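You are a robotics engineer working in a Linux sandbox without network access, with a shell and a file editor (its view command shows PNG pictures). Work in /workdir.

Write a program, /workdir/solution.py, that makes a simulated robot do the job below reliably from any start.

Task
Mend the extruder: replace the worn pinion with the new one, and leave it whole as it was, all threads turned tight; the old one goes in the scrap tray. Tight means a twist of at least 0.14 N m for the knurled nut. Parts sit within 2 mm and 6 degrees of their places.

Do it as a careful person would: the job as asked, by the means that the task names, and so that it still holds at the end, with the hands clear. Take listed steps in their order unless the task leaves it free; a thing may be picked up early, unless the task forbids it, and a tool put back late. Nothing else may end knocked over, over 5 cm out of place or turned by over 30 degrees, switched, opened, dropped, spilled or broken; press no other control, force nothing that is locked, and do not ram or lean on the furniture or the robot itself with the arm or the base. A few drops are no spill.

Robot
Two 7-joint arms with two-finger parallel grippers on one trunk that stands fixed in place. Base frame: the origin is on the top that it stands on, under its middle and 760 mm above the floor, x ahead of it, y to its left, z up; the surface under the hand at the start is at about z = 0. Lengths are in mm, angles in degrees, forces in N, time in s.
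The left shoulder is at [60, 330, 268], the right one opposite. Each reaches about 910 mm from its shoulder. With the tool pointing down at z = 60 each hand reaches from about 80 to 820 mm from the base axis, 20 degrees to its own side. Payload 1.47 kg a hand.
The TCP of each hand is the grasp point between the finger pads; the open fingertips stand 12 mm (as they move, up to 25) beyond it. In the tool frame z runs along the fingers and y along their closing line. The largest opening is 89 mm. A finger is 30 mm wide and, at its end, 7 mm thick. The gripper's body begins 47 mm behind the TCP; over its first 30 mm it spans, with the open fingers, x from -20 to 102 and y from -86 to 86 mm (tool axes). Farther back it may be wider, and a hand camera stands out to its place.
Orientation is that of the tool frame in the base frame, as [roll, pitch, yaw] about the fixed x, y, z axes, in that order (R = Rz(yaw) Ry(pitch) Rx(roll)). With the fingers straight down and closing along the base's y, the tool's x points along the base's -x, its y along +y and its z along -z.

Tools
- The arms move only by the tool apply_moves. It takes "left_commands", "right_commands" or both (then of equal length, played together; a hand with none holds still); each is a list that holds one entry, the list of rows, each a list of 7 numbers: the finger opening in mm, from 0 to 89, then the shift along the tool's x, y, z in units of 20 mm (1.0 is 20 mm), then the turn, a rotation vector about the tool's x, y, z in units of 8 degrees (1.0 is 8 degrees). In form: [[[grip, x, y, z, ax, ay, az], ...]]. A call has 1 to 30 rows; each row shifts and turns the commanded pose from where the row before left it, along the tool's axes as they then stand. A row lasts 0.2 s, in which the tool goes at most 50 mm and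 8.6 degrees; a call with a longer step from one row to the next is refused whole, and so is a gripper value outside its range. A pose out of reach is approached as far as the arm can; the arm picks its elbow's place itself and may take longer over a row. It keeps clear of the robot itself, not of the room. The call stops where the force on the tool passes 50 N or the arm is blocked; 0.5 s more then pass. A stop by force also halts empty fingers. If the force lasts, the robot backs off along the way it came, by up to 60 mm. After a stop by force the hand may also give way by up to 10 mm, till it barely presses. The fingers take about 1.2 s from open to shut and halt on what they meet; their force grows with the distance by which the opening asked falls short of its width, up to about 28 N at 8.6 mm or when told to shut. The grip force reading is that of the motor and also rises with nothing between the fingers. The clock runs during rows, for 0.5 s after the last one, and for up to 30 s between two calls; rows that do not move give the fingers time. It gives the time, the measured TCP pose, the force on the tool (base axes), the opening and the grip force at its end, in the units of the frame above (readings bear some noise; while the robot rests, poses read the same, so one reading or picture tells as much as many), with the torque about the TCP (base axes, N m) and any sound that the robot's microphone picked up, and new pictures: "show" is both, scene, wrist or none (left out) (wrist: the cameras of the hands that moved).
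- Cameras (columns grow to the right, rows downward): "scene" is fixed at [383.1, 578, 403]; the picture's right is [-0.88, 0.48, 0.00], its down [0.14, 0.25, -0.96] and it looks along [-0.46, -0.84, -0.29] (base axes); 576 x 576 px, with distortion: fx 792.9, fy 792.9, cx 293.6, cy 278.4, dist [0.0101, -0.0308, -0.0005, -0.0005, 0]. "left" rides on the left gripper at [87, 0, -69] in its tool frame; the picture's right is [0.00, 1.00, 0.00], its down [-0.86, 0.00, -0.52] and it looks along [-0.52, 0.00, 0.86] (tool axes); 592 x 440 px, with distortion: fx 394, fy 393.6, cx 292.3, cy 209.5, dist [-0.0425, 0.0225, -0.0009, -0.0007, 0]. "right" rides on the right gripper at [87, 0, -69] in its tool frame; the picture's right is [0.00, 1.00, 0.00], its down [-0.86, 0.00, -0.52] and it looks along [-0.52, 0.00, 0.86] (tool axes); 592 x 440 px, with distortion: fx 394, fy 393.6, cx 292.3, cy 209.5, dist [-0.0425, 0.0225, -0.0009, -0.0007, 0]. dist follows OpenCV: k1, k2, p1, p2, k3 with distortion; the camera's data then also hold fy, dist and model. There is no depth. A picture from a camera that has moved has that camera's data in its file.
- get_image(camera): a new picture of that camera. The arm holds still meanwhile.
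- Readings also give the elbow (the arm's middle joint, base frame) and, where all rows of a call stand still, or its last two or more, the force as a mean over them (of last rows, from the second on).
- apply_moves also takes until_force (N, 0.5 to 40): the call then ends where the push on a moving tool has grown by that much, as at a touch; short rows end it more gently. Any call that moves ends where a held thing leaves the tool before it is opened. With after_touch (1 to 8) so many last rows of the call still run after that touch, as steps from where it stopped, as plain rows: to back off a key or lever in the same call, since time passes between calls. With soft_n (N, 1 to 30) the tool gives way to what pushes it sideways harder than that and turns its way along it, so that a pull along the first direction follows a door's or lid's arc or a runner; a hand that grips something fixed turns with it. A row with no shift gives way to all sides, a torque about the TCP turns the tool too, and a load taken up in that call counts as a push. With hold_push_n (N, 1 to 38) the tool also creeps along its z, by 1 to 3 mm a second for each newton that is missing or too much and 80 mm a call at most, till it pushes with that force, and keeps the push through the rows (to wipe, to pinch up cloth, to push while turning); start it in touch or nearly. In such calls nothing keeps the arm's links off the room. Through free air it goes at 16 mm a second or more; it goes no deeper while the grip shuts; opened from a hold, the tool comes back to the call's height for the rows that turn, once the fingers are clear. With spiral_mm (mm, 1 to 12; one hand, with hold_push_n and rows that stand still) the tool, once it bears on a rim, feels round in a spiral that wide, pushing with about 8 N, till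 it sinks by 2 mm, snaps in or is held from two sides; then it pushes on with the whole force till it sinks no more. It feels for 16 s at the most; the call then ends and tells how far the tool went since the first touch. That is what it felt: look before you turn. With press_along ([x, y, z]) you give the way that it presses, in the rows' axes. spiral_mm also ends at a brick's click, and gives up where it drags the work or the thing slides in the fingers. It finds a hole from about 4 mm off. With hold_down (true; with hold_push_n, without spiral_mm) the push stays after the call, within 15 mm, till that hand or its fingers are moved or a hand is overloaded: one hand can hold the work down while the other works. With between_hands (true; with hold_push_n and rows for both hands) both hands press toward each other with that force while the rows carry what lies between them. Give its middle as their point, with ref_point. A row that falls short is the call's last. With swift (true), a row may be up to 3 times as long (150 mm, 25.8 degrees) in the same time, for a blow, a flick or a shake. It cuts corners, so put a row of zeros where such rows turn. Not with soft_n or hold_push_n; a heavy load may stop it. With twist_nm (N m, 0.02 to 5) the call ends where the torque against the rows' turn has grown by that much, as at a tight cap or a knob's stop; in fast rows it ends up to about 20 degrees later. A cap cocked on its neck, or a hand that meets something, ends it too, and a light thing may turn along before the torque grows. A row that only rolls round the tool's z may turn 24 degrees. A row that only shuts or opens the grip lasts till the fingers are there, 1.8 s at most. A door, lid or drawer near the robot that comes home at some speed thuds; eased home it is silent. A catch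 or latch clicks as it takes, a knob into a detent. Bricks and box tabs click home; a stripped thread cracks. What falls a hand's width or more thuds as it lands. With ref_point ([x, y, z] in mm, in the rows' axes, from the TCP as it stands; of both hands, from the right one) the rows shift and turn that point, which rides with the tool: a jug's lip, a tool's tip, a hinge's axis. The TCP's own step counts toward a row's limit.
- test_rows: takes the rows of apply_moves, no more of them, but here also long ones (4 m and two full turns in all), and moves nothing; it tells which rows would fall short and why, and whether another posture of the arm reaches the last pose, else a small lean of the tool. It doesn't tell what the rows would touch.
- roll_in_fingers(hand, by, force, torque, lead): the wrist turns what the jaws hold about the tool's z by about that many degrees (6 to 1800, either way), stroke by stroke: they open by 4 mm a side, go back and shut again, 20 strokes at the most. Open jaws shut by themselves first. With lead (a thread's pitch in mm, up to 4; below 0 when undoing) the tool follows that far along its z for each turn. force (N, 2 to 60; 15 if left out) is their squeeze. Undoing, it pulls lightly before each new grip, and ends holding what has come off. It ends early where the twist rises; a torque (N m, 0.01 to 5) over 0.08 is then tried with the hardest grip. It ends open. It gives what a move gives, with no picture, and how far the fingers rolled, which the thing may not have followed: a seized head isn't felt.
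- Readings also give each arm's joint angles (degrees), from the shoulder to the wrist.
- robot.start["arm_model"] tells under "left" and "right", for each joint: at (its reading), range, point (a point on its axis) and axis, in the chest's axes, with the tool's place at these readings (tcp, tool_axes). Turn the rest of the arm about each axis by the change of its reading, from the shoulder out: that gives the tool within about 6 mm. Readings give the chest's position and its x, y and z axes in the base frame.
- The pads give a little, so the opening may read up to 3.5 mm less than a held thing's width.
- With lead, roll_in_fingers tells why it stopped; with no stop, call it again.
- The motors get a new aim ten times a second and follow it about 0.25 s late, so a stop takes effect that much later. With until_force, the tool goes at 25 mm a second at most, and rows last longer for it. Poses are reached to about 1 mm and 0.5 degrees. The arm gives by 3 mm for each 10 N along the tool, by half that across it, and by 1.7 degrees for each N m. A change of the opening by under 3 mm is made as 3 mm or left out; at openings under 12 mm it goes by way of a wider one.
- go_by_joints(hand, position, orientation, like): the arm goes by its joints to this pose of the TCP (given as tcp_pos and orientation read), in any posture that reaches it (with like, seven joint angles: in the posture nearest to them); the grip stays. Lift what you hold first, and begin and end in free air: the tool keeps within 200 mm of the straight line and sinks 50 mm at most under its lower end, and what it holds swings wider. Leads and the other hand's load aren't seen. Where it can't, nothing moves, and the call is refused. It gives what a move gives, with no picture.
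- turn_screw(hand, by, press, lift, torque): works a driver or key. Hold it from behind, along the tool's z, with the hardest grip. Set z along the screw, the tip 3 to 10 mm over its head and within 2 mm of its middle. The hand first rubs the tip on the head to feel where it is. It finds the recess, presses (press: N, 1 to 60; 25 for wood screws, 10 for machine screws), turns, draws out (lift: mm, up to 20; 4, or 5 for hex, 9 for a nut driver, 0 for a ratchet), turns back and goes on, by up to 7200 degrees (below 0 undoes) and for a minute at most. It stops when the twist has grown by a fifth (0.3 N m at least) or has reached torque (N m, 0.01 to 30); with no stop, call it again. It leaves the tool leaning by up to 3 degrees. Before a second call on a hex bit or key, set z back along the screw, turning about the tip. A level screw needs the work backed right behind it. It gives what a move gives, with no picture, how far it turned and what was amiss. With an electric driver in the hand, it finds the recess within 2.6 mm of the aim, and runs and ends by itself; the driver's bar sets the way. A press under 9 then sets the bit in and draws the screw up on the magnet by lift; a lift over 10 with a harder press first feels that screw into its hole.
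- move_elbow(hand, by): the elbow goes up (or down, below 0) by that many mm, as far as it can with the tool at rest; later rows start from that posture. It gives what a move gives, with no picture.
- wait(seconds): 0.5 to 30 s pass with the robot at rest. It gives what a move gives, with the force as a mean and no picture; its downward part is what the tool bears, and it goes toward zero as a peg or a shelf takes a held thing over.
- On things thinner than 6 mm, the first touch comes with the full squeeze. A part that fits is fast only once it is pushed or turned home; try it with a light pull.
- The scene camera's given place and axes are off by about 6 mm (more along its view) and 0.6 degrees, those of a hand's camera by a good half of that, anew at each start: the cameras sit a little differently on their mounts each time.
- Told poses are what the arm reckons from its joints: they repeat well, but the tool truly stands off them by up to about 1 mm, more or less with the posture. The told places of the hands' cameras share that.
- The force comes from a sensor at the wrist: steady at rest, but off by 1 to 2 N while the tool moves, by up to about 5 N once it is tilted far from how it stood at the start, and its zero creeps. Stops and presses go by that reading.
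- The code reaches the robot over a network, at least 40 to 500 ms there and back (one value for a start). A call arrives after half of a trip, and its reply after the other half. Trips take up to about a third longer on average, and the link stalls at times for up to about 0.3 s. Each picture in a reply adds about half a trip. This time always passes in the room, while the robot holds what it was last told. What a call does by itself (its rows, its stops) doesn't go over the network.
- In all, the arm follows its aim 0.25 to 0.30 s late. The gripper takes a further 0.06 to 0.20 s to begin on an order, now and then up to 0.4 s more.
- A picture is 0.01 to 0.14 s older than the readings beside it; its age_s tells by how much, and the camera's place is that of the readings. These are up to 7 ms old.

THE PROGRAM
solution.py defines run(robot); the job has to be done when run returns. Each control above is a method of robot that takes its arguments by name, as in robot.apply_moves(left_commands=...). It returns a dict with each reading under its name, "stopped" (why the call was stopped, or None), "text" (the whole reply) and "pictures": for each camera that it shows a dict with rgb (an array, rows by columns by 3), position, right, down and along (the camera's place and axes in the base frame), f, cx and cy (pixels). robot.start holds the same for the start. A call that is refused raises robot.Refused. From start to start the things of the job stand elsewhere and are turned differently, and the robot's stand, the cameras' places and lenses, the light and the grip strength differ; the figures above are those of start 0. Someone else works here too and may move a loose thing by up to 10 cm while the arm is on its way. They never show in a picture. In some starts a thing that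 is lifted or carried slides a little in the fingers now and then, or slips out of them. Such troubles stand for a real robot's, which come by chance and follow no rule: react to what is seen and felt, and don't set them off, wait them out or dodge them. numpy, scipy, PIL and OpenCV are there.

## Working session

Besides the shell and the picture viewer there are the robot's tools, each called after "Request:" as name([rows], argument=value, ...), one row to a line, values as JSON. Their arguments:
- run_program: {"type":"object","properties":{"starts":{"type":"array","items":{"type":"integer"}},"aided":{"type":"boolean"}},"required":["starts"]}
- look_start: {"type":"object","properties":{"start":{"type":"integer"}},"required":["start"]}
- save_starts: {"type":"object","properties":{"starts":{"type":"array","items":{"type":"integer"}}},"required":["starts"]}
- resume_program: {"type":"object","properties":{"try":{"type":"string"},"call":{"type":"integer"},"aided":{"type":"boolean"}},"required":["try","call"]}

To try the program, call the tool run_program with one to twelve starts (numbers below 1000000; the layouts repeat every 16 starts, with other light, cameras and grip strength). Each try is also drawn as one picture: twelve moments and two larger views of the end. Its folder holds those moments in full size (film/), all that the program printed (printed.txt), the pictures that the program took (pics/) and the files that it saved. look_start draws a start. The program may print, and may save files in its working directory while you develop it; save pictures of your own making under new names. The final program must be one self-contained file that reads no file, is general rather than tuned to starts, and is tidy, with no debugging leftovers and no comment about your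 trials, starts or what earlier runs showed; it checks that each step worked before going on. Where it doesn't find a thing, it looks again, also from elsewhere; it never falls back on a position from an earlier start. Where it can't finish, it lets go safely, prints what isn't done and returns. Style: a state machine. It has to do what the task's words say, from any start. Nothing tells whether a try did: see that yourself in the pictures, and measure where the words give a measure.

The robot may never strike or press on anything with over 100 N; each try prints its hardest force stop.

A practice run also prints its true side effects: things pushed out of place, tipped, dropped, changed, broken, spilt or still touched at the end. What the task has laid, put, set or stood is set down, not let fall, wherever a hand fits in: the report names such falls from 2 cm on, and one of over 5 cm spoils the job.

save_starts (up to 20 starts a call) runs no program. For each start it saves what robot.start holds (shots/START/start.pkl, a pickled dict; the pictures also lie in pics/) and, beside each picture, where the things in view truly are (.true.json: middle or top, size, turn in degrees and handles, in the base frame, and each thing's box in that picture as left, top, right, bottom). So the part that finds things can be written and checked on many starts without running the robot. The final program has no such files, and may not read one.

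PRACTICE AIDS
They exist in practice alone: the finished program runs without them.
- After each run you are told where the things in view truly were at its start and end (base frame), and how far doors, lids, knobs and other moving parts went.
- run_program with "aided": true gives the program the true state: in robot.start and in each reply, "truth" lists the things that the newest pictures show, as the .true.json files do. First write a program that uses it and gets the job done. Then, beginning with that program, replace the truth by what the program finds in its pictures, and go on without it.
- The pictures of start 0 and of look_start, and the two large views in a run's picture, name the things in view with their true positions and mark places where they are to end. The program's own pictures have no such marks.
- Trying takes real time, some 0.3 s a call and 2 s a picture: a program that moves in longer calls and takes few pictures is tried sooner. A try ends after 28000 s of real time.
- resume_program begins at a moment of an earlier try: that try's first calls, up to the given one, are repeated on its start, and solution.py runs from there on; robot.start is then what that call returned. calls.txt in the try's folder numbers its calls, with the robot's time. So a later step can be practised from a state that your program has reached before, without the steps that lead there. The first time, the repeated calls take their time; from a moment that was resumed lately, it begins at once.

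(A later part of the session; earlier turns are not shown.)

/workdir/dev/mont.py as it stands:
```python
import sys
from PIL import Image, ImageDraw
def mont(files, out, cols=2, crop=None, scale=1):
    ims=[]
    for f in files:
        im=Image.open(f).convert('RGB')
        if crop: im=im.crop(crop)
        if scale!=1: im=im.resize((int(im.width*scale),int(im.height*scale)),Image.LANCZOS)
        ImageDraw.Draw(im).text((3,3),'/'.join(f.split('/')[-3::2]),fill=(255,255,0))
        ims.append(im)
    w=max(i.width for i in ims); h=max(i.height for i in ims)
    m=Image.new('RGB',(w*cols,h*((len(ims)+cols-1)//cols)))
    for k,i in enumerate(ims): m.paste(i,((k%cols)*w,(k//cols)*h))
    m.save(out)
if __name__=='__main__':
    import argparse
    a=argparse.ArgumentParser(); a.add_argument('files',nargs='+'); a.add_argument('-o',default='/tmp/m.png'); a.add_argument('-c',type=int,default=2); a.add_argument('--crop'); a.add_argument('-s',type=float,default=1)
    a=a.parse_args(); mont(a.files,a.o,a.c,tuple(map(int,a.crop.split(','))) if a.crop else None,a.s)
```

View /workdir/runs/043_start206/film.png

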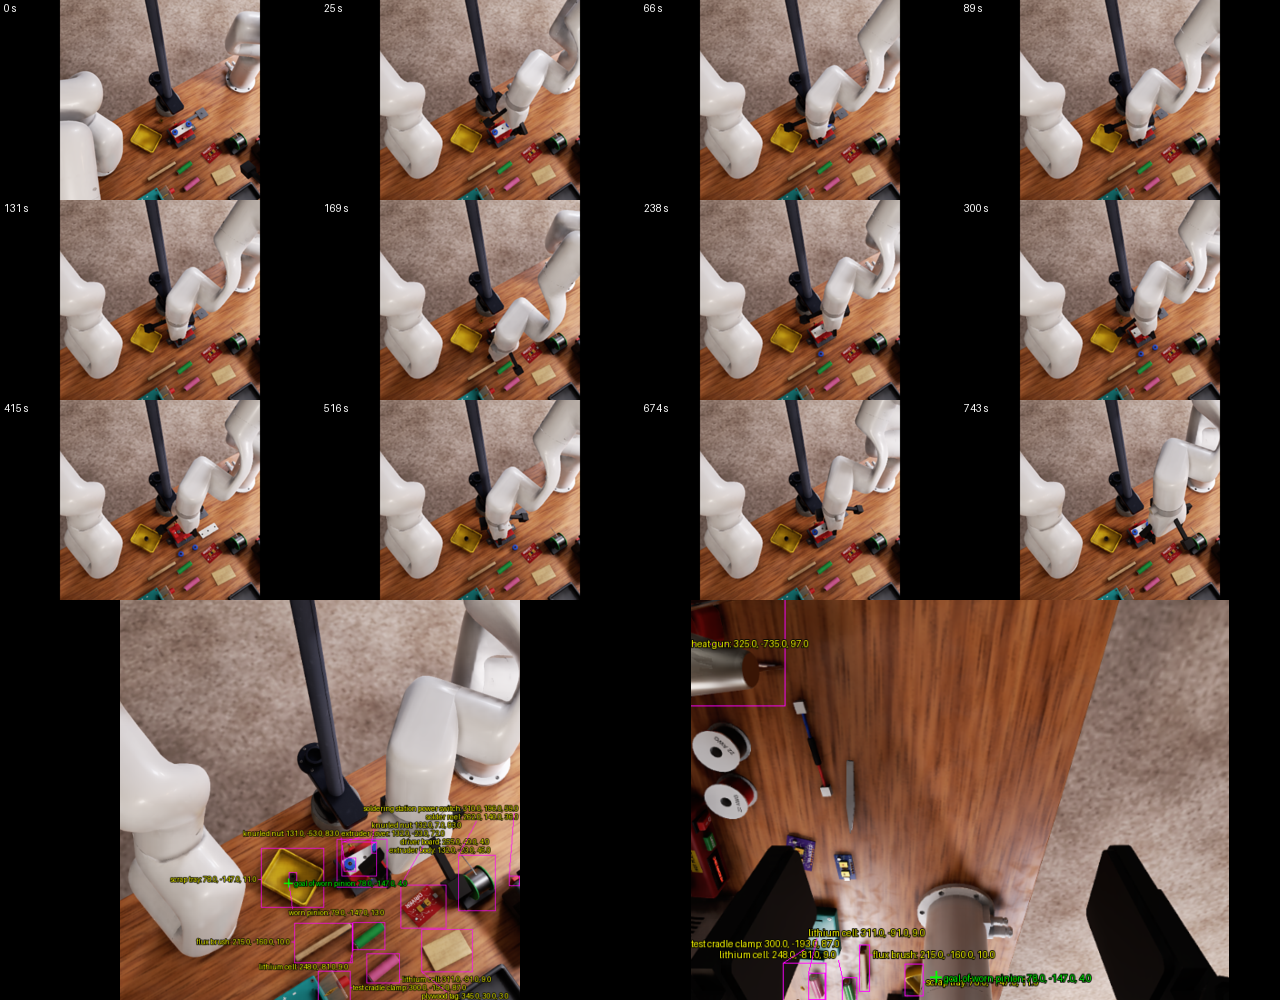

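```bash
cd /workdir; ls runs/043_start206/pics/*_left.png | sed 's#.*/##' | sort -n | tr '\n' ' '; fs=$(ls runs/043_start206/pics/*_left.png | sort -t/ -k4 -n | tail -26 | head -12); python3 dev/mont.py $fs -o /tmp/m.png -c 4 -s 0.6
```

```text
000_left.png 006_left.png 009_left.png 013_left.png 016_left.png 020_left.png 023_left.png 027_left.png 030_left.png 033_left.png 037_left.png 043_left.png 050_left.png 057_left.png 120_left.png 128_left.png 132_left.png 187_left.png 195_left.png 199_left.png 208_left.png 218_left.png 232_left.png 237_left.png 244_left.png 247_left.png 250_left.png 254_left.png 260_left.png 277_left.png 287_left.png 292_left.png 298_left.png 305_left.png 307_left.png 312_left.png 318_left.png 323_left.png 328_left.png 330_left.png 335_left.png 340_left.png 348_left.png 400_left.png 404_left.png 406_left.png 411_left.png 416_left.png 424_left.png 476_left.png 477_left.png 478_left.png 482_left.png 483_left.png 
```

View /tmp/m.png

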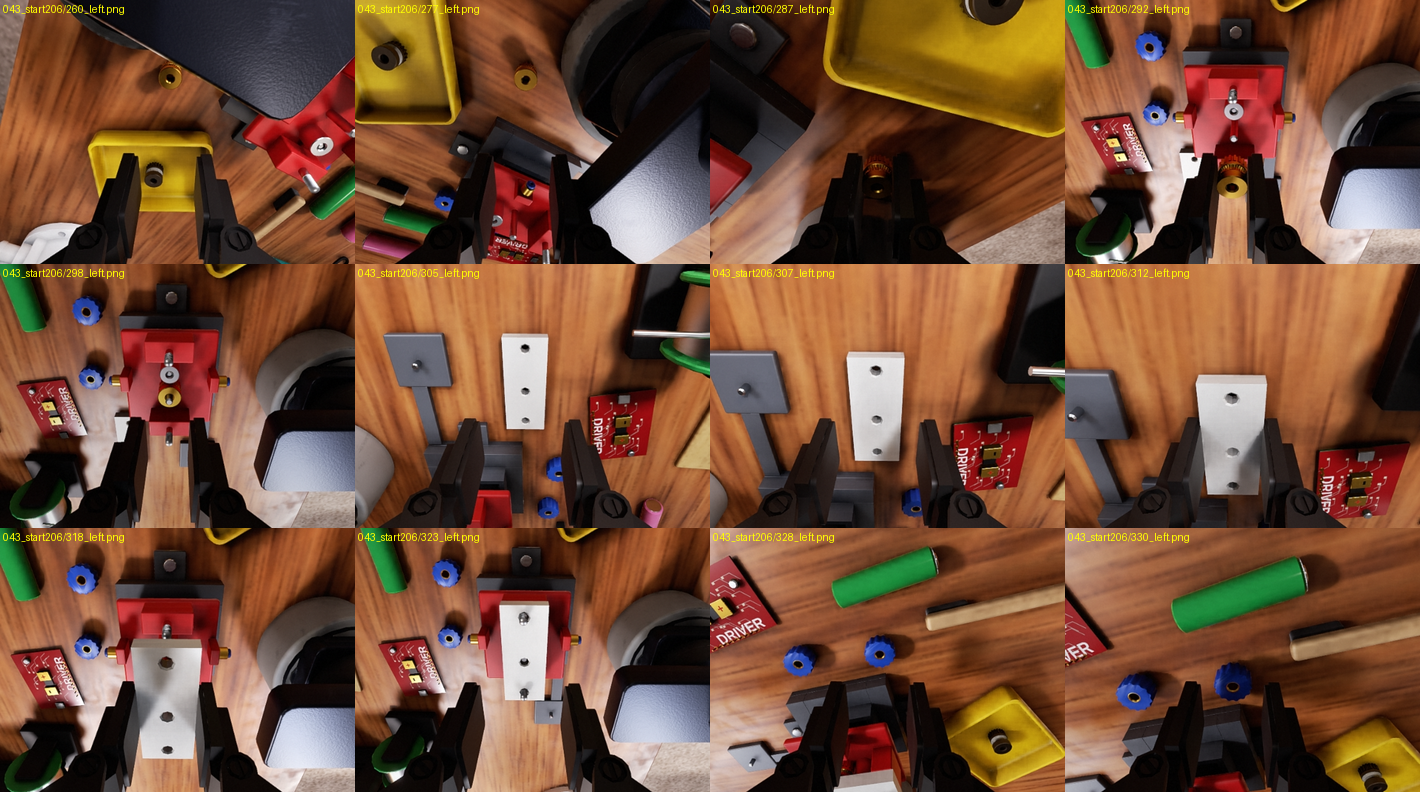

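Request:
run_program(starts=[208,209,210,211,212,213])

```text
start 208: the program ran to its end; ended at 738 s after 440 calls; force stops 0; side effects: none; picture: runs/044_start208/film.png
truly, at the start (base frame, mm): idler roller middle [132.0, -86.0, 58.0], turned -90.0 degrees; pinion middle [199.0, -37.0, 9.0], turned 158.0 degrees; extruder cover middle [132.0, -73.0, 72.0], turned -90.0 degrees; knurled nut middle [132.0, -43.0, 83.0], turned -90.0 degrees; knurled nut middle [132.0, -103.0, 83.0], turned -90.0 degrees; worn pinion middle [132.0, -70.0, 59.0], turned -90.0 degrees; small monitor power switch middle [565.0, 95.0, 109.0], turned to -12.0 degrees (shut -12.0, open 12.0); charger front sprung contact middle [485.0, -113.0, 32.0], slid to -0.0 (shut 0.0, open 7.0); charger rear sprung contact middle [525.0, -113.0, 32.0], slid to -0.0 (shut 0.0, open 7.0); drill charging dock middle [485.0, -5.0, 12.0], turned -90.0 degrees; cell charger test button middle [440.0, -175.0, 38.0], slid to -0.0 (shut 0.0, open 3.0); cell charger middle [485.0, -145.0, 21.0], turned -90.0 degrees; bench power supply power switch middle [398.0, -350.0, 64.0], turned to -12.0 degrees (shut -12.0, open 12.0); plywood tag middle [345.0, -20.0, 3.0], turned -96.0 degrees; reflow hot plate start button middle [411.0, -508.0, 23.0], slid to -0.0 (shut 0.0, open 3.0); reflow hot plate power switch middle [410.0, -542.0, 22.0], turned to -12.0 degrees (shut -12.0, open 12.0)
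truly, at the end (base frame, mm): idler roller middle [132.0, -86.0, 58.0], turned -91.0 degrees; pinion middle [132.0, -70.0, 59.0], turned 68.0 degrees; extruder cover middle [132.0, -73.0, 72.0], turned -91.0 degrees; knurled nut middle [132.0, -43.0, 83.0], turned 68.0 degrees; knurled nut middle [131.0, -103.0, 83.0], turned 60.0 degrees; worn pinion middle [52.0, -190.0, 13.0], turned -135.0 degrees; scrap top [51.0, -197.0, 4.0], turned -80.0 degrees; extruder body middle [132.0, -73.0, 45.0], turned -91.0 degrees; solder reel middle [262.0, 90.0, 36.0], turned -90.0 degrees; driver board middle [255.0, -10.0, 4.0], turned -82.0 degrees; lithium cell middle [248.0, -131.0, 9.0], turned -85.0 degrees; plywood tag middle [345.0, -20.0, 3.0], turned -96.0 degrees; lithium cell middle [311.0, -141.0, 9.0], turned -85.0 degrees; test cradle clamp middle [300.0, -243.0, 87.0], turned to 105.0 degrees (shut 0.0, open 105.0); flux brush middle [215.0, -210.0, 10.0], turned -90.0 degrees; heat gun middle [325.0, -785.0, 97.0], turned -90.0 degrees
truly, parts that move: small monitor power switch turns from -12 (shut) to 12 (open) degrees: -12 at the start, -12 to -12 on the way, -12 at the end; charger front sprung contact slides from 0 (shut) to 7 (open) mm: -0 at the start, -0 to -0 on the way, -0 at the end; charger rear sprung contact slides from 0 (shut) to 7 (open) mm: -0 at the start, -0 to -0 on the way, -0 at the end; cell charger test button slides from 0 (shut) to 3 (open) mm: -0 at the start, -0 to -0 on the way, -0 at the end; bench power supply power switch turns from -12 (shut) to 12 (open) degrees: -12 at the start, -12 to -12 on the way, -12 at the end; reflow hot plate start button slides from 0 (shut) to 3 (open) mm: -0 at the start, -0 to -0 on the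 way, -0 at the end; reflow hot plate power switch turns from -12 (shut) to 12 (open) degrees: -12 at the start, -12 to -12 on the way, -12 at the end; heat gun trigger slides from 0 (shut) to 8 (open) mm: -0 at the start, -0 to -0 on the way, -0 at the end
A nut is tight at 0.21 N m.
A nut is tight at 0.23 N m.
The extruder is mended, and the worn pinion is in the scrap tray.

start 209: the program ran to its end; ended at 749 s after 425 calls; force stops 0; side effects: none; picture: runs/044_start209/film.png
truly, at the start (base frame, mm): idler roller middle [132.0, -36.0, 58.0], turned -90.0 degrees; extruder cover middle [132.0, -23.0, 72.0], turned -90.0 degrees; knurled nut middle [132.0, 7.0, 83.0], turned -90.0 degrees; knurled nut middle [132.0, -53.0, 83.0], turned -90.0 degrees; worn pinion middle [132.0, -20.0, 59.0], turned -90.0 degrees; scrap top [24.0, -114.0, 4.0], turned -94.0 degrees; bench power supply middle [481.0, -260.0, 75.0], turned -90.0 degrees; bench power supply volts dial middle [394.0, -238.0, 62.0], turned to 0.0 degrees (shut 0.0, open 270.0); bench power supply power switch middle [398.0, -300.0, 64.0], turned to -12.0 degrees (shut -12.0, open 12.0); soldering station power switch middle [310.0, 196.0, 59.0], turned to -12.0 degrees (shut -12.0, open 12.0); small monitor power switch middle [565.0, 145.0, 109.0], turned to -12.0 degrees (shut -12.0, open 12.0); soldering station middle [374.0, 240.0, 45.0], turned -90.0 degrees; cell charger test button middle [440.0, -125.0, 38.0], slid to -0.0 (shut 0.0, open 3.0); solder reel middle [262.0, 140.0, 36.0], turned -90.0 degrees; black test lead middle [362.0, -199.0, 15.0]; cell charger power switch middle [445.0, -148.0, 16.0], turned to -12.0 degrees (shut -12.0, open 12.0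)
truly, at the end (base frame, mm): idler roller middle [132.0, -36.0, 58.0], turned -87.0 degrees; pinion middle [132.0, -20.0, 59.0], turned -78.0 degrees; extruder cover middle [132.0, -23.0, 72.0], turned -91.0 degrees; knurled nut middle [132.0, 7.0, 83.0], turned 70.0 degrees; knurled nut middle [131.0, -53.0, 83.0], turned 59.0 degrees; worn pinion middle [27.0, -115.0, 13.0], turned -90.0 degrees; scrap top [24.0, -115.0, 4.0], turned -94.0 degrees; extruder body middle [132.0, -23.0, 45.0], turned -91.0 degrees; lithium cell middle [248.0, -81.0, 9.0], turned -85.0 degrees; driver board middle [255.0, 40.0, 4.0], turned -82.0 degrees; test cradle clamp middle [300.0, -193.0, 87.0], turned to 105.0 degrees (shut 0.0, open 105.0); lithium cell middle [311.0, -91.0, 9.0], turned -85.0 degrees; solder reel middle [262.0, 140.0, 36.0], turned -90.0 degrees; flux brush middle [215.0, -160.0, 10.0], turned -90.0 degrees; plywood tag middle [345.0, 30.0, 3.0], turned -96.0 degrees; soldering station power switch middle [310.0, 196.0, 59.0], turned to -12.0 degrees (shut -12.0, open 12.0)
truly, parts that move: bench power supply volts dial turns from 0 (shut) to 270 (open) degrees: 0 at the start, 0 to 0 on the way, 0 at the end; bench power supply power switch turns from -12 (shut) to 12 (open) degrees: -12 at the start, -12 to -12 on the way, -12 at the end; soldering station power switch turns from -12 (shut) to 12 (open) degrees: -12 at the start, -12 to -12 on the way, -12 at the end; small monitor power switch turns from -12 (shut) to 12 (open) degrees: -12 at the start, -12 to -12 on the way, -12 at the end; cell charger test button slides from 0 (shut) to 3 (open) mm: -0 at the start, -0 to -0 on the way, -0 at the end; cell charger power switch turns from -12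 (shut) to 12 (open) degrees: -12 at the start, -12 to -12 on the way, -12 at the end; soldering station heat dial turns from 0 (shut) to 180 (open) degrees: 0 at the start, 0 to 0 on the way, 0 at the end; charger front sprung contact slides from 0 (shut) to 7 (open) mm: -0 at the start, -0 to -0 on the way, -0 at the end
A nut is tight at 0.23 N m.
A nut is tight at 0.28 N m.
The extruder is mended, and the worn pinion is in the scrap tray.

start 210: the program ran to its end; ended at 721 s after 407 calls; force stops 0; side effects: none; picture: runs/044_start210/film.png
truly, at the start (base frame, mm): pinion middle [178.0, -18.0, 9.0], turned -119.0 degrees; extruder cover middle [132.0, -123.0, 72.0], turned -90.0 degrees; knurled nut middle [132.0, -93.0, 83.0], turned -90.0 degrees; knurled nut middle [132.0, -153.0, 83.0], turned -90.0 degrees; scrap top [18.0, -184.0, 4.0], turned -96.0 degrees; bench power supply power switch middle [398.0, -400.0, 64.0], turned to -12.0 degrees (shut -12.0, open 12.0); bench power supply middle [481.0, -360.0, 75.0], turned -90.0 degrees; reflow hot plate start button middle [411.0, -558.0, 23.0], slid to -0.0 (shut 0.0, open 3.0); bench power supply volts dial middle [394.0, -338.0, 62.0], turned to 0.0 degrees (shut 0.0, open 270.0); reflow hot plate middle [490.0, -540.0, 32.0], turned -90.0 degrees; reflow hot plate power switch middle [410.0, -592.0, 22.0], turned to -12.0 degrees (shut -12.0, open 12.0); red test lead middle [361.0, -421.0, 15.0]; red banana plug middle [343.0, -380.0, 33.0], turned -90.0 degrees; blinker board middle [300.0, -530.0, 4.0], turned -102.0 degrees; black banana plug middle [343.0, -340.0, 33.0], turned -90.0 degrees; test cradle clamp middle [300.0, -293.0, 87.0], turned to 105.0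 degrees (shut 0.0, open 105.0)
truly, at the end (base frame, mm): extruder cover middle [132.0, -123.0, 72.0], turned -91.0 degrees; knurled nut middle [132.0, -93.0, 83.0], turned 74.0 degrees; knurled nut middle [132.0, -153.0, 83.0], turned 72.0 degrees; worn pinion middle [22.0, -183.0, 13.0], turned -45.0 degrees; scrap top [18.0, -184.0, 4.0], turned -96.0 degrees; solder reel middle [262.0, 40.0, 36.0], turned -90.0 degrees; soldering station power switch middle [310.0, 96.0, 59.0], turned to -12.0 degrees (shut -12.0, open 12.0); extruder body middle [132.0, -123.0, 45.0], turned -91.0 degrees; driver board middle [255.0, -60.0, 4.0], turned -82.0 degrees; soldering station heat dial middle [306.0, 134.0, 28.0], turned to 0.0 degrees (shut 0.0, open 180.0); plywood tag middle [345.0, -70.0, 3.0], turned -96.0 degrees; lithium cell middle [248.0, -181.0, 9.0], turned -85.0 degrees; soldering station middle [374.0, 140.0, 45.0], turned -90.0 degrees; lithium cell middle [311.0, -191.0, 9.0], turned -85.0 degrees; test cradle clamp middle [300.0, -293.0, 87.0], turned to 105.0 degrees (shut 0.0, open 105.0); flux brush middle [215.0, -260.0, 10.0], turned -90.0 degrees
truly, parts that move: bench power supply power switch turns from -12 (shut) to 12 (open) degrees: -12 at the start, -12 to -12 on the way, -12 at the end; reflow hot plate start button slides from 0 (shut) to 3 (open) mm: -0 at the start, -0 to -0 on the way, -0 at the end; bench power supply volts dial turns from 0 (shut) to 270 (open) degrees: 0 at the start, 0 to 0 on the way, 0 at the end; reflow hot plate power switch turns from -12 (shut) to 12 (open) degrees: -12 at the start, -12 to -12 on the way, -12 at the end; test cradle clamp turns from 0 (shut) to 105 (open) degrees: 105 at the start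, 105 to 105 on the way, 105 at the end; soldering station power switch turns from -12 (shut) to 12 (open) degrees: -12 at the start, -12 to -12 on the way, -12 at the end; small monitor power switch turns from -12 (shut) to 12 (open) degrees: -12 at the start, -12 to -12 on the way, -12 at the end; soldering station heat dial turns from 0 (shut) to 180 (open) degrees: 0 at the start, 0 to 0 on the way, 0 at the end
A nut is tight at 0.24 N m.
A nut is tight at 0.21 N m.
The extruder is mended, and the worn pinion is in the scrap tray.

start 211: the program ran to its end; ended at 813 s after 588 calls; force stops 0; side effects: none; picture: runs/044_start211/film.png
truly, at the start (base frame, mm): pinion middle [89.0, 197.0, 9.0], turned -153.0 degrees; extruder cover middle [132.0, -23.0, 72.0], turned -90.0 degrees; knurled nut middle [132.0, 7.0, 83.0], turned -90.0 degrees; knurled nut middle [132.0, -53.0, 83.0], turned -90.0 degrees; worn pinion middle [132.0, -20.0, 59.0], turned -90.0 degrees; scrap top [30.0, -118.0, 4.0], turned 12.0 degrees; small monitor power switch middle [565.0, 145.0, 109.0], turned to -12.0 degrees (shut -12.0, open 12.0); test cradle clamp middle [300.0, -193.0, 87.0], turned to 105.0 degrees (shut 0.0, open 105.0); small monitor middle [565.0, 355.0, 160.0], turned -90.0 degrees; soldering station middle [374.0, 240.0, 45.0], turned -90.0 degrees; bench power supply volts dial middle [394.0, -238.0, 62.0], turned to 0.0 degrees (shut 0.0, open 270.0); cell charger test button middle [440.0, -125.0, 38.0], slid to -0.0 (shut 0.0, open 3.0); bench power supply middle [481.0, -260.0, 75.0], turned -90.0 degrees; bench power supply power switch middle [398.0, -300.0, 64.0], turned to -12.0 degrees (shut -12.0, open 12.0); black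 banana plug middle [343.0, -240.0, 33.0], turned -90.0 degrees; black test lead middle [362.0, -199.0, 15.0]
truly, at the end (base frame, mm): pinion middle [132.0, -20.0, 59.0], turned -169.0 degrees; extruder cover middle [132.0, -23.0, 72.0], turned -91.0 degrees; knurled nut middle [132.0, 7.0, 83.0], turned 72.0 degrees; knurled nut middle [131.0, -53.0, 83.0], turned 75.0 degrees; worn pinion middle [33.0, -117.0, 13.0], turned -91.0 degrees; scrap top [30.0, -118.0, 4.0], turned 12.0 degrees; extruder body middle [132.0, -23.0, 45.0], turned -91.0 degrees; lithium cell middle [248.0, -81.0, 9.0], turned -85.0 degrees; test cradle clamp middle [300.0, -193.0, 87.0], turned to 105.0 degrees (shut 0.0, open 105.0); driver board middle [255.0, 40.0, 4.0], turned -82.0 degrees; lithium cell middle [311.0, -91.0, 9.0], turned -85.0 degrees; solder reel middle [262.0, 140.0, 36.0], turned -90.0 degrees; flux brush middle [215.0, -160.0, 10.0], turned -90.0 degrees; plywood tag middle [345.0, 30.0, 3.0], turned -96.0 degrees; heat gun middle [325.0, -735.0, 97.0], turned -90.0 degrees; scrap tray middle [30.0, -118.0, 11.0], turned 12.0 degrees
truly, parts that move: small monitor power switch turns from -12 (shut) to 12 (open) degrees: -12 at the start, -12 to -12 on the way, -12 at the end; test cradle clamp turns from 0 (shut) to 105 (open) degrees: 105 at the start, 105 to 105 on the way, 105 at the end; bench power supply volts dial turns from 0 (shut) to 270 (open) degrees: 0 at the start, 0 to 0 on the way, 0 at the end; cell charger test button slides from 0 (shut) to 3 (open) mm: -0 at the start, -0 to -0 on the way, -0 at the end; bench power supply power switch turns from -12 (shut) to 12 (open) degrees: -12 at the start, -12 to -12 on the way, -12 at the end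; charger front sprung contact slides from 0 (shut) to 7 (open) mm: -0 at the start, -0 to -0 on the way, -0 at the end; charger rear sprung contact slides from 0 (shut) to 7 (open) mm: -0 at the start, -0 to -0 on the way, -0 at the end; soldering station power switch turns from -12 (shut) to 12 (open) degrees: -12 at the start, -12 to -12 on the way, -12 at the end
A nut is tight at 0.21 N m.
A nut is tight at 0.24 N m.
The extruder is mended, and the worn pinion is in the scrap tray.

start 212: the program ran to its end; ended at 1005 s after 507 calls; force stops 0; side effects: none; picture: runs/044_start212/film.png
truly, at the start (base frame, mm): idler roller middle [132.0, -36.0, 58.0], turned -90.0 degrees; pinion middle [74.0, 54.0, 8.0], turned -87.0 degrees; extruder cover middle [132.0, -23.0, 72.0], turned -90.0 degrees; knurled nut middle [132.0, 7.0, 83.0], turned -90.0 degrees; knurled nut middle [132.0, -53.0, 83.0], turned -90.0 degrees; test cradle clamp middle [300.0, -193.0, 87.0], turned to 105.0 degrees (shut 0.0, open 105.0); bench power supply power switch middle [398.0, -300.0, 64.0], turned to -12.0 degrees (shut -12.0, open 12.0); bench power supply volts dial middle [394.0, -238.0, 62.0], turned to 0.0 degrees (shut 0.0, open 270.0); bench power supply middle [481.0, -260.0, 75.0], turned -90.0 degrees; red banana plug middle [343.0, -280.0, 33.0], turned -90.0 degrees; black banana plug middle [343.0, -240.0, 33.0], turned -90.0 degrees; red test lead middle [361.0, -321.0, 15.0]; soldering station power switch middle [310.0, 196.0, 59.0], turned to -12.0 degrees (shut -12.0, open 12.0); test cradle middle [305.0, -260.0, 16.0], turned -90.0 degrees; black test lead middle [362.0, -199.0, 15.0]; solder reel middle [262.0, 140.0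, 36.0], turned -90.0 degrees
truly, at the end (base frame, mm): idler roller middle [132.0, -36.0, 58.0], turned -92.0 degrees; pinion middle [132.0, -20.0, 59.0], turned -124.0 degrees; extruder cover middle [132.0, -22.0, 72.0], turned -90.0 degrees; knurled nut middle [132.0, 7.0, 83.0], turned 54.0 degrees; knurled nut middle [132.0, -53.0, 83.0], turned 87.0 degrees; worn pinion middle [109.0, -148.0, 13.0], turned -90.0 degrees; scrap top [107.0, -148.0, 4.0], turned -54.0 degrees; extruder body middle [132.0, -23.0, 45.0], turned -90.0 degrees; lithium cell middle [248.0, -81.0, 9.0], turned -85.0 degrees; driver board middle [255.0, 40.0, 4.0], turned -82.0 degrees; test cradle clamp middle [300.0, -193.0, 87.0], turned to 105.0 degrees (shut 0.0, open 105.0); lithium cell middle [311.0, -91.0, 9.0], turned -85.0 degrees; solder reel middle [262.0, 140.0, 36.0], turned -90.0 degrees; flux brush middle [215.0, -160.0, 10.0], turned -90.0 degrees; plywood tag middle [345.0, 30.0, 3.0], turned -96.0 degrees; scrap tray middle [107.0, -148.0, 11.0], turned -54.0 degrees
truly, parts that move: test cradle clamp turns from 0 (shut) to 105 (open) degrees: 105 at the start, 105 to 105 on the way, 105 at the end; bench power supply power switch turns from -12 (shut) to 12 (open) degrees: -12 at the start, -12 to -12 on the way, -12 at the end; bench power supply volts dial turns from 0 (shut) to 270 (open) degrees: 0 at the start, 0 to 0 on the way, 0 at the end; soldering station power switch turns from -12 (shut) to 12 (open) degrees: -12 at the start, -12 to -12 on the way, -12 at the end; small monitor power switch turns from -12 (shut) to 12 (open) degrees: -12 at the start, -12 to -12 on the way, -12 at the end; charger front sprung contact slides from 0 (shut) to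 7 (open) mm: -0 at the start, -0 to -0 on the way, -0 at the end; soldering station heat dial turns from 0 (shut) to 180 (open) degrees: 0 at the start, 0 to 0 on the way, 0 at the end; cell charger test button slides from 0 (shut) to 3 (open) mm: -0 at the start, -0 to -0 on the way, -0 at the end
A nut is tight at 0.22 N m.
A nut is tight at 0.21 N m.
The extruder is mended, and the worn pinion is in the scrap tray.

start 213: the program ran to its end; ended at 816 s after 405 calls; force stops 0; side effects: none; picture: runs/044_start213/film.png
truly, at the start (base frame, mm): idler roller middle [132.0, -36.0, 58.0], turned -90.0 degrees; pinion middle [101.0, 57.0, 14.0], turned 68.0 degrees; extruder cover middle [132.0, -23.0, 72.0], turned -90.0 degrees; knurled nut middle [132.0, 7.0, 83.0], turned -90.0 degrees; knurled nut middle [132.0, -53.0, 83.0], turned -90.0 degrees; worn pinion middle [132.0, -20.0, 59.0], turned -90.0 degrees; scrap top [26.0, -159.0, 4.0], turned -109.0 degrees; small monitor power switch middle [565.0, 145.0, 109.0], turned to -12.0 degrees (shut -12.0, open 12.0); soldering station power switch middle [310.0, 196.0, 59.0], turned to -12.0 degrees (shut -12.0, open 12.0); test cradle clamp middle [300.0, -193.0, 87.0], turned to 105.0 degrees (shut 0.0, open 105.0); bench power supply volts dial middle [394.0, -238.0, 62.0], turned to 0.0 degrees (shut 0.0, open 270.0); bench power supply power switch middle [398.0, -300.0, 64.0], turned to -12.0 degrees (shut -12.0, open 12.0); bench power supply middle [481.0, -260.0, 75.0], turned -90.0 degrees; plywood tag middle [345.0, 30.0, 3.0], turned -96.0 degrees; solder reel middle [262.0, 140.0, 36.0], turned -90.0 degrees; soldering station middle [374.0, 240.0, 45.0],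 turned -90.0 degrees
truly, at the end (base frame, mm): idler roller middle [132.0, -36.0, 58.0], turned -96.0 degrees; pinion middle [132.0, -20.0, 59.0], turned 75.0 degrees; extruder cover middle [132.0, -22.0, 72.0], turned -91.0 degrees; knurled nut middle [132.0, 7.0, 83.0], turned 67.0 degrees; knurled nut middle [132.0, -53.0, 83.0], turned 51.0 degrees; worn pinion middle [29.0, -160.0, 13.0], turned -134.0 degrees; scrap top [26.0, -160.0, 4.0], turned -109.0 degrees; extruder body middle [132.0, -23.0, 45.0], turned -90.0 degrees; lithium cell middle [248.0, -81.0, 9.0], turned -85.0 degrees; test cradle clamp middle [300.0, -193.0, 87.0], turned to 105.0 degrees (shut 0.0, open 105.0); driver board middle [255.0, 40.0, 4.0], turned -82.0 degrees; lithium cell middle [311.0, -91.0, 9.0], turned -85.0 degrees; solder reel middle [262.0, 140.0, 36.0], turned -90.0 degrees; flux brush middle [215.0, -160.0, 10.0], turned -90.0 degrees; plywood tag middle [345.0, 30.0, 3.0], turned -96.0 degrees; soldering station power switch middle [310.0, 196.0, 59.0], turned to -12.0 degrees (shut -12.0, open 12.0)
truly, parts that move: small monitor power switch turns from -12 (shut) to 12 (open) degrees: -12 at the start, -12 to -12 on the way, -12 at the end; soldering station power switch turns from -12 (shut) to 12 (open) degrees: -12 at the start, -12 to -12 on the way, -12 at the end; test cradle clamp turns from 0 (shut) to 105 (open) degrees: 105 at the start, 105 to 105 on the way, 105 at the end; bench power supply volts dial turns from 0 (shut) to 270 (open) degrees: 0 at the start, 0 to 0 on the way, 0 at the end; bench power supply power switch turns from -12 (shut) to 12 (open) degrees: -12 at the start, -12 to -12 on the way, -12 at the end; charger front sprung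 contact slides from 0 (shut) to 7 (open) mm: -0 at the start, -0 to -0 on the way, -0 at the end; soldering station heat dial turns from 0 (shut) to 180 (open) degrees: 0 at the start, 0 to 0 on the way, 0 at the end
A nut is tight at 0.24 N m.
A nut is tight at 0.21 N m.
The extruder is mended, and the worn pinion is in the scrap tray.
```

```bash
cd /workdir; fs=$(ls runs/044_start210/pics/*_left.png | sort -t/ -k4 -n | sed -n '25,$p' | awk '{a[NR]=$0} END{for(i=NR-24;i<=NR-17;i++) print a[i]}'); python3 dev/mont.py $fs -o /tmp/m.png -c 4 -s 0.6
```

```text
(no output)
```

View /tmp/m.png

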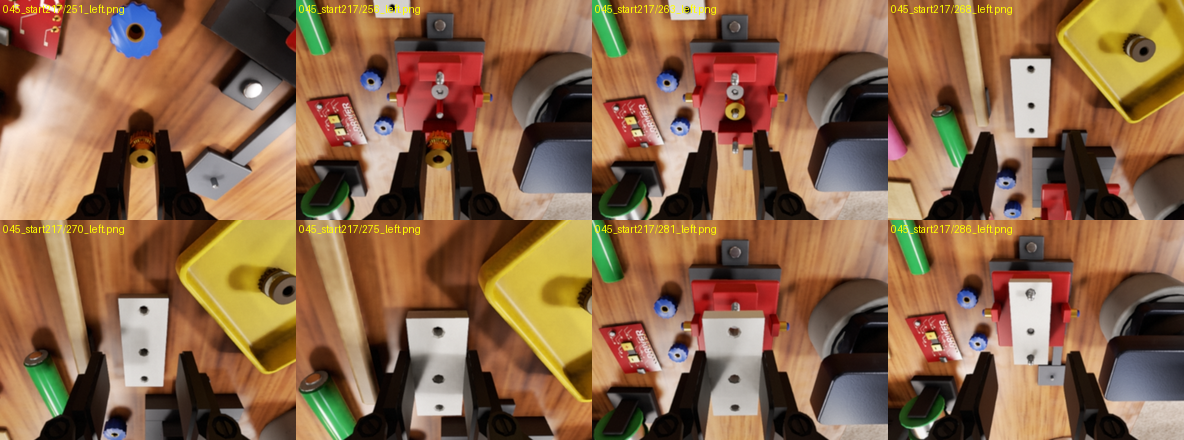

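Request:
run_program(starts=[214,215,216,217])

```text
start 214: the program ran to its end; ended at 706 s after 419 calls; force stops 0; side effects: none; picture: runs/045_start214/film.png
truly, at the start (base frame, mm): pinion middle [53.0, 137.0, 9.0], turned -105.0 degrees; extruder cover middle [132.0, -23.0, 72.0], turned -90.0 degrees; knurled nut middle [132.0, 7.0, 83.0], turned -90.0 degrees; knurled nut middle [132.0, -53.0, 83.0], turned -90.0 degrees; worn pinion middle [132.0, -20.0, 59.0], turned -90.0 degrees; scrap top [114.0, -146.0, 4.0], turned -70.0 degrees; bench power supply power switch middle [398.0, -300.0, 64.0], turned to -12.0 degrees (shut -12.0, open 12.0); bench power supply middle [481.0, -260.0, 75.0], turned -90.0 degrees; bench power supply volts dial middle [394.0, -238.0, 62.0], turned to 0.0 degrees (shut 0.0, open 270.0); test cradle clamp middle [300.0, -193.0, 87.0], turned to 105.0 degrees (shut 0.0, open 105.0); red banana plug middle [343.0, -280.0, 33.0], turned -90.0 degrees; black banana plug middle [343.0, -240.0, 33.0], turned -90.0 degrees; red test lead middle [361.0, -321.0, 15.0]; small monitor power switch middle [565.0, 145.0, 109.0], turned to -12.0 degrees (shut -12.0, open 12.0); reflow hot plate middle [490.0, -440.0, 32.0], turned -90.0 degrees; black test lead middle [362.0, -199.0, 15.0]
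truly, at the end (base frame, mm): pinion middle [132.0, -20.0, 59.0], turned 21.0 degrees; extruder cover middle [132.0, -23.0, 72.0], turned -91.0 degrees; knurled nut middle [132.0, 7.0, 83.0], turned 83.0 degrees; knurled nut middle [131.0, -53.0, 83.0], turned 74.0 degrees; worn pinion middle [115.0, -145.0, 13.0], turned -90.0 degrees; scrap top [114.0, -146.0, 4.0], turned -70.0 degrees; extruder body middle [132.0, -23.0, 45.0], turned -91.0 degrees; lithium cell middle [248.0, -81.0, 9.0], turned -85.0 degrees; driver board middle [255.0, 40.0, 4.0], turned -82.0 degrees; test cradle clamp middle [300.0, -193.0, 87.0], turned to 105.0 degrees (shut 0.0, open 105.0); lithium cell middle [311.0, -91.0, 9.0], turned -85.0 degrees; solder reel middle [262.0, 140.0, 36.0], turned -90.0 degrees; flux brush middle [215.0, -160.0, 10.0], turned -90.0 degrees; plywood tag middle [345.0, 30.0, 3.0], turned -96.0 degrees; scrap tray middle [114.0, -146.0, 11.0], turned -70.0 degrees; heat gun middle [325.0, -735.0, 97.0], turned -90.0 degrees
truly, parts that move: bench power supply power switch turns from -12 (shut) to 12 (open) degrees: -12 at the start, -12 to -12 on the way, -12 at the end; bench power supply volts dial turns from 0 (shut) to 270 (open) degrees: 0 at the start, 0 to 0 on the way, 0 at the end; test cradle clamp turns from 0 (shut) to 105 (open) degrees: 105 at the start, 105 to 105 on the way, 105 at the end; small monitor power switch turns from -12 (shut) to 12 (open) degrees: -12 at the start, -12 to -12 on the way, -12 at the end; soldering station power switch turns from -12 (shut) to 12 (open) degrees: -12 at the start, -12 to -12 on the way, -12 at the end; soldering station heat dial turns from 0 (shut) to 180 (open) degrees: 0 at the start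, 0 to 0 on the way, 0 at the end; charger front sprung contact slides from 0 (shut) to 7 (open) mm: -0 at the start, -0 to -0 on the way, -0 at the end; cell charger test button slides from 0 (shut) to 3 (open) mm: -0 at the start, -0 to -0 on the way, -0 at the end
A nut is tight at 0.24 N m.
A nut is tight at 0.23 N m.
The extruder is mended, and the worn pinion is in the scrap tray.

start 215: the program ran to its end; ended at 1068 s after 650 calls; force stops 0; side effects: flat cell was pushed out of place; picture: runs/045_start215/film.png
truly, at the start (base frame, mm): idler roller middle [132.0, -36.0, 58.0], turned -90.0 degrees; pinion middle [95.0, 189.0, 9.0], turned 131.0 degrees; extruder cover middle [132.0, -23.0, 72.0], turned -90.0 degrees; knurled nut middle [132.0, 7.0, 83.0], turned -90.0 degrees; knurled nut middle [132.0, -53.0, 83.0], turned -90.0 degrees; worn pinion middle [132.0, -20.0, 59.0], turned -90.0 degrees; scrap top [91.0, -128.0, 4.0], turned -105.0 degrees; test cradle clamp middle [300.0, -193.0, 87.0], turned to 105.0 degrees (shut 0.0, open 105.0); bench power supply volts dial middle [394.0, -238.0, 62.0], turned to 0.0 degrees (shut 0.0, open 270.0); soldering station power switch middle [310.0, 196.0, 59.0], turned to -12.0 degrees (shut -12.0, open 12.0); bench power supply power switch middle [398.0, -300.0, 64.0], turned to -12.0 degrees (shut -12.0, open 12.0); small monitor power switch middle [565.0, 145.0, 109.0], turned to -12.0 degrees (shut -12.0, open 12.0); bench power supply middle [481.0, -260.0, 75.0], turned -90.0 degrees; black banana plug middle [343.0, -240.0, 33.0], turned -90.0 degrees; soldering station middle [374.0, 240.0, 45.0], turned -90.0 degrees; red banana plug middle [343.0, -280.0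, 33.0], turned -90.0 degrees
truly, at the end (base frame, mm): idler roller middle [132.0, -36.0, 58.0], turned -92.0 degrees; pinion middle [132.0, -20.0, 59.0], turned 172.0 degrees; extruder cover middle [132.0, -23.0, 72.0], turned -91.0 degrees; knurled nut middle [132.0, 7.0, 83.0], turned 78.0 degrees; knurled nut middle [131.0, -53.0, 83.0], turned 84.0 degrees; worn pinion middle [92.0, -129.0, 13.0], turned -89.0 degrees; scrap top [91.0, -128.0, 4.0], turned -105.0 degrees; extruder body middle [132.0, -23.0, 45.0], turned -91.0 degrees; test cradle clamp middle [300.0, -193.0, 87.0], turned to 105.0 degrees (shut 0.0, open 105.0); driver board middle [258.0, 39.0, 4.0], turned -83.0 degrees; lithium cell middle [272.0, -82.0, 9.0], turned -90.0 degrees; lithium cell middle [311.0, -91.0, 9.0], turned -85.0 degrees; solder reel middle [262.0, 140.0, 36.0], turned -90.0 degrees; flux brush middle [215.0, -160.0, 10.0], turned -90.0 degrees; plywood tag middle [345.0, 30.0, 3.0], turned -96.0 degrees; soldering station power switch middle [310.0, 196.0, 59.0], turned to -12.0 degrees (shut -12.0, open 12.0)
truly, parts that move: test cradle clamp turns from 0 (shut) to 105 (open) degrees: 105 at the start, 105 to 105 on the way, 105 at the end; bench power supply volts dial turns from 0 (shut) to 270 (open) degrees: 0 at the start, 0 to 0 on the way, 0 at the end; soldering station power switch turns from -12 (shut) to 12 (open) degrees: -12 at the start, -12 to -12 on the way, -12 at the end; bench power supply power switch turns from -12 (shut) to 12 (open) degrees: -12 at the start, -12 to -12 on the way, -12 at the end; small monitor power switch turns from -12 (shut) to 12 (open) degrees: -12 at the start, -12 to -12 on the way, -12 at the end; soldering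 station heat dial turns from 0 (shut) to 180 (open) degrees: 0 at the start, 0 to 0 on the way, 0 at the end
Setback while trying to fit the cover: the cover slipped out of the fingers
A nut is tight at 0.23 N m.
A nut is tight at 0.21 N m.
The extruder is mended, and the worn pinion is in the scrap tray.

start 216: the program ran to its end; ended at 707 s after 398 calls; force stops 0; side effects: none; picture: runs/045_start216/film.png
truly, at the start (base frame, mm): idler roller middle [132.0, -36.0, 58.0], turned -90.0 degrees; pinion middle [165.0, 89.0, 9.0], turned -128.0 degrees; extruder cover middle [132.0, -23.0, 72.0], turned -90.0 degrees; knurled nut middle [132.0, 7.0, 83.0], turned -90.0 degrees; knurled nut middle [132.0, -53.0, 83.0], turned -90.0 degrees; worn pinion middle [132.0, -20.0, 59.0], turned -90.0 degrees; scrap top [36.0, -149.0, 4.0], turned -93.0 degrees; small monitor power switch middle [565.0, 145.0, 109.0], turned to -12.0 degrees (shut -12.0, open 12.0); bench power supply middle [481.0, -260.0, 75.0], turned -90.0 degrees; soldering station power switch middle [310.0, 196.0, 59.0], turned to -12.0 degrees (shut -12.0, open 12.0); soldering station middle [374.0, 240.0, 45.0], turned -90.0 degrees; bench power supply power switch middle [398.0, -300.0, 64.0], turned to -12.0 degrees (shut -12.0, open 12.0); bench power supply volts dial middle [394.0, -238.0, 62.0], turned to 0.0 degrees (shut 0.0, open 270.0); small monitor middle [565.0, 355.0, 160.0], turned -90.0 degrees; drill charging dock middle [485.0, 45.0, 12.0], turned -90.0 degrees; solder reel middle [262.0, 140.0, 36.0], turned -90.0 degrees
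truly, at the end (base frame, mm): idler roller middle [132.0, -36.0, 58.0], turned -95.0 degrees; pinion middle [132.0, -20.0, 59.0], turned 93.0 degrees; extruder cover middle [132.0, -23.0, 72.0], turned -91.0 degrees; knurled nut middle [132.0, 7.0, 83.0], turned -105.0 degrees; knurled nut middle [131.0, -53.0, 83.0], turned 75.0 degrees; worn pinion middle [38.0, -149.0, 13.0], turned -90.0 degrees; scrap top [36.0, -150.0, 4.0], turned -93.0 degrees; extruder body middle [132.0, -23.0, 45.0], turned -91.0 degrees; lithium cell middle [248.0, -81.0, 9.0], turned -85.0 degrees; test cradle clamp middle [300.0, -193.0, 87.0], turned to 105.0 degrees (shut 0.0, open 105.0); driver board middle [255.0, 40.0, 4.0], turned -82.0 degrees; lithium cell middle [311.0, -91.0, 9.0], turned -85.0 degrees; solder reel middle [262.0, 140.0, 36.0], turned -90.0 degrees; flux brush middle [215.0, -160.0, 10.0], turned -90.0 degrees; plywood tag middle [345.0, 30.0, 3.0], turned -96.0 degrees; soldering station power switch middle [310.0, 196.0, 59.0], turned to -12.0 degrees (shut -12.0, open 12.0)
truly, parts that move: small monitor power switch turns from -12 (shut) to 12 (open) degrees: -12 at the start, -12 to -12 on the way, -12 at the end; soldering station power switch turns from -12 (shut) to 12 (open) degrees: -12 at the start, -12 to -12 on the way, -12 at the end; bench power supply power switch turns from -12 (shut) to 12 (open) degrees: -12 at the start, -12 to -12 on the way, -12 at the end; bench power supply volts dial turns from 0 (shut) to 270 (open) degrees: 0 at the start, 0 to 0 on the way, 0 at the end; soldering station heat dial turns from 0 (shut) to 180 (open) degrees: 0 at the start, 0 to 0 on the way, 0 at the end; charger front sprung contact slides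 from 0 (shut) to 7 (open) mm: -0 at the start, -0 to -0 on the way, -0 at the end; cell charger test button slides from 0 (shut) to 3 (open) mm: -0 at the start, -0 to -0 on the way, -0 at the end; test cradle clamp turns from 0 (shut) to 105 (open) degrees: 105 at the start, 105 to 105 on the way, 105 at the end
A nut is tight at 0.26 N m.
A nut is tight at 0.22 N m.
The extruder is mended, and the worn pinion is in the scrap tray.

start 217: the program ran to its end; ended at 839 s after 405 calls; force stops 0; side effects: none; picture: runs/045_start217/film.png
truly, at the start (base frame, mm): idler roller middle [132.0, -36.0, 58.0], turned -90.0 degrees; pinion middle [161.0, 97.0, 9.0], turned -98.0 degrees; extruder cover middle [132.0, -23.0, 72.0], turned -90.0 degrees; knurled nut middle [132.0, 7.0, 83.0], turned -90.0 degrees; knurled nut middle [132.0, -53.0, 83.0], turned -90.0 degrees; bench power supply middle [481.0, -260.0, 75.0], turned -90.0 degrees; bench power supply power switch middle [398.0, -300.0, 64.0], turned to -12.0 degrees (shut -12.0, open 12.0); bench power supply volts dial middle [394.0, -238.0, 62.0], turned to 0.0 degrees (shut 0.0, open 270.0); small monitor power switch middle [565.0, 145.0, 109.0], turned to -12.0 degrees (shut -12.0, open 12.0); soldering station power switch middle [310.0, 196.0, 59.0], turned to -12.0 degrees (shut -12.0, open 12.0); test cradle clamp middle [300.0, -193.0, 87.0], turned to 105.0 degrees (shut 0.0, open 105.0); soldering station middle [374.0, 240.0, 45.0], turned -90.0 degrees; solder reel middle [262.0, 140.0, 36.0], turned -90.0 degrees; red test lead middle [361.0, -321.0, 15.0]; plywood tag middle [345.0, 30.0, 3.0], turned -96.0 degrees; drill charging dock middle [485.0, 45.0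, 12.0], turned -90.0 degrees
truly, at the end (base frame, mm): idler roller middle [132.0, -36.0, 58.0], turned -90.0 degrees; extruder cover middle [132.0, -23.0, 72.0], turned -90.0 degrees; knurled nut middle [132.0, 7.0, 83.0], turned 71.0 degrees; knurled nut middle [132.0, -53.0, 83.0], turned 73.0 degrees; worn pinion middle [97.0, -166.0, 13.0], turned -47.0 degrees; scrap top [95.0, -167.0, 4.0], turned -136.0 degrees; extruder body middle [132.0, -23.0, 45.0], turned -90.0 degrees; lithium cell middle [248.0, -81.0, 9.0], turned -85.0 degrees; test cradle clamp middle [300.0, -193.0, 87.0], turned to 105.0 degrees (shut 0.0, open 105.0); lithium cell middle [311.0, -91.0, 9.0], turned -85.0 degrees; solder reel middle [262.0, 140.0, 36.0], turned -90.0 degrees; flux brush middle [215.0, -160.0, 10.0], turned -90.0 degrees; soldering station power switch middle [310.0, 196.0, 59.0], turned to -12.0 degrees (shut -12.0, open 12.0); heat gun middle [325.0, -735.0, 97.0], turned -90.0 degrees; scrap tray middle [95.0, -167.0, 11.0], turned -136.0 degrees; test cradle middle [305.0, -260.0, 16.0], turned -90.0 degrees
truly, parts that move: bench power supply power switch turns from -12 (shut) to 12 (open) degrees: -12 at the start, -12 to -12 on the way, -12 at the end; bench power supply volts dial turns from 0 (shut) to 270 (open) degrees: 0 at the start, 0 to 0 on the way, 0 at the end; small monitor power switch turns from -12 (shut) to 12 (open) degrees: -12 at the start, -12 to -12 on the way, -12 at the end; soldering station power switch turns from -12 (shut) to 12 (open) degrees: -12 at the start, -12 to -12 on the way, -12 at the end; test cradle clamp turns from 0 (shut) to 105 (open) degrees: 105 at the start, 105 to 105 on the way, 105 at the end;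 soldering station heat dial turns from 0 (shut) to 180 (open) degrees: 0 at the start, 0 to 0 on the way, 0 at the end; charger front sprung contact slides from 0 (shut) to 7 (open) mm: -0 at the start, -0 to -0 on the way, -0 at the end; charger rear sprung contact slides from 0 (shut) to 7 (open) mm: -0 at the start, -0 to -0 on the way, -0 at the end
A nut is tight at 0.21 N m.
A nut is tight at 0.29 N m.
The extruder is mended, and the worn pinion is in the scrap tray.
```

```bash
cd /workdir; ls runs/045_start215/pics/*_left.png | sed 's#.*/##; s/_left.png//' | sort -n | tr '\n' ' '; echo; ls runs/045_start215/film; cat runs/045_start215/printed.txt; fs=$(ls runs/045_start217/pics/*_left.png | sort -t/ -k4 -n | awk '{a[NR]=$0} END{for(i=NR-23;i<=NR-16;i++) print a[i]}'); python3 dev/mont.py $fs -o /tmp/m.png -c 4 -s 0.5
```

```text
000 006 010 013 017 020 024 028 031 035 038 047 071 213 215 220 232 236 242 300 308 311 366 375 379 388 398 412 417 422 424 429 434 439 444 447 452 460 463 468 473 476 496 499 502 506 511 514 520 522 527 533 539 544 546 550 556 565 620 626 628 632 638 646 696 697 700 701 704 705 
00_0s.png
01_38s.png
02_82s.png
03_127s.png
04_179s.png
05_254s.png
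06_358s.png
07_495s.png
08_650s.png
09_801s.png
10_941s.png
11_1068s.png
Setback while trying to fit the cover: the cover slipped out of the fingers
A nut is tight at 0.23 N m.
A nut is tight at 0.21 N m.
The extruder is mended, and the worn pinion is in the scrap tray.
```

View /tmp/m.png

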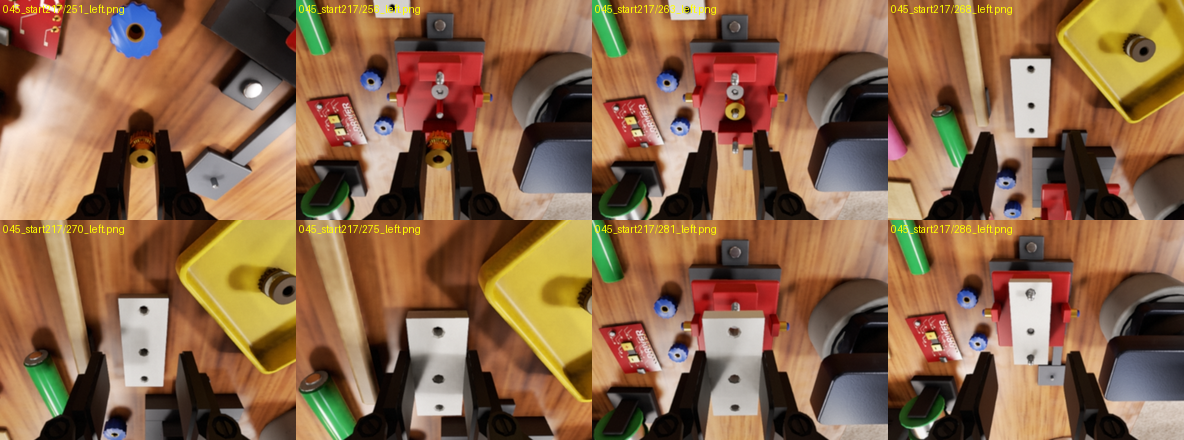

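```bash
cd /workdir; p=runs/045_start215/pics; python3 dev/mont.py $(for n in 439 444 447 452 460 463 468 473 476 496 499 502 506 511 514 520 522 527 533 539 544 546 550 556; do echo $p/${n}_left.png; done) -o /tmp/m.png -c 6 -s 0.5
```

```text
(no output)
```

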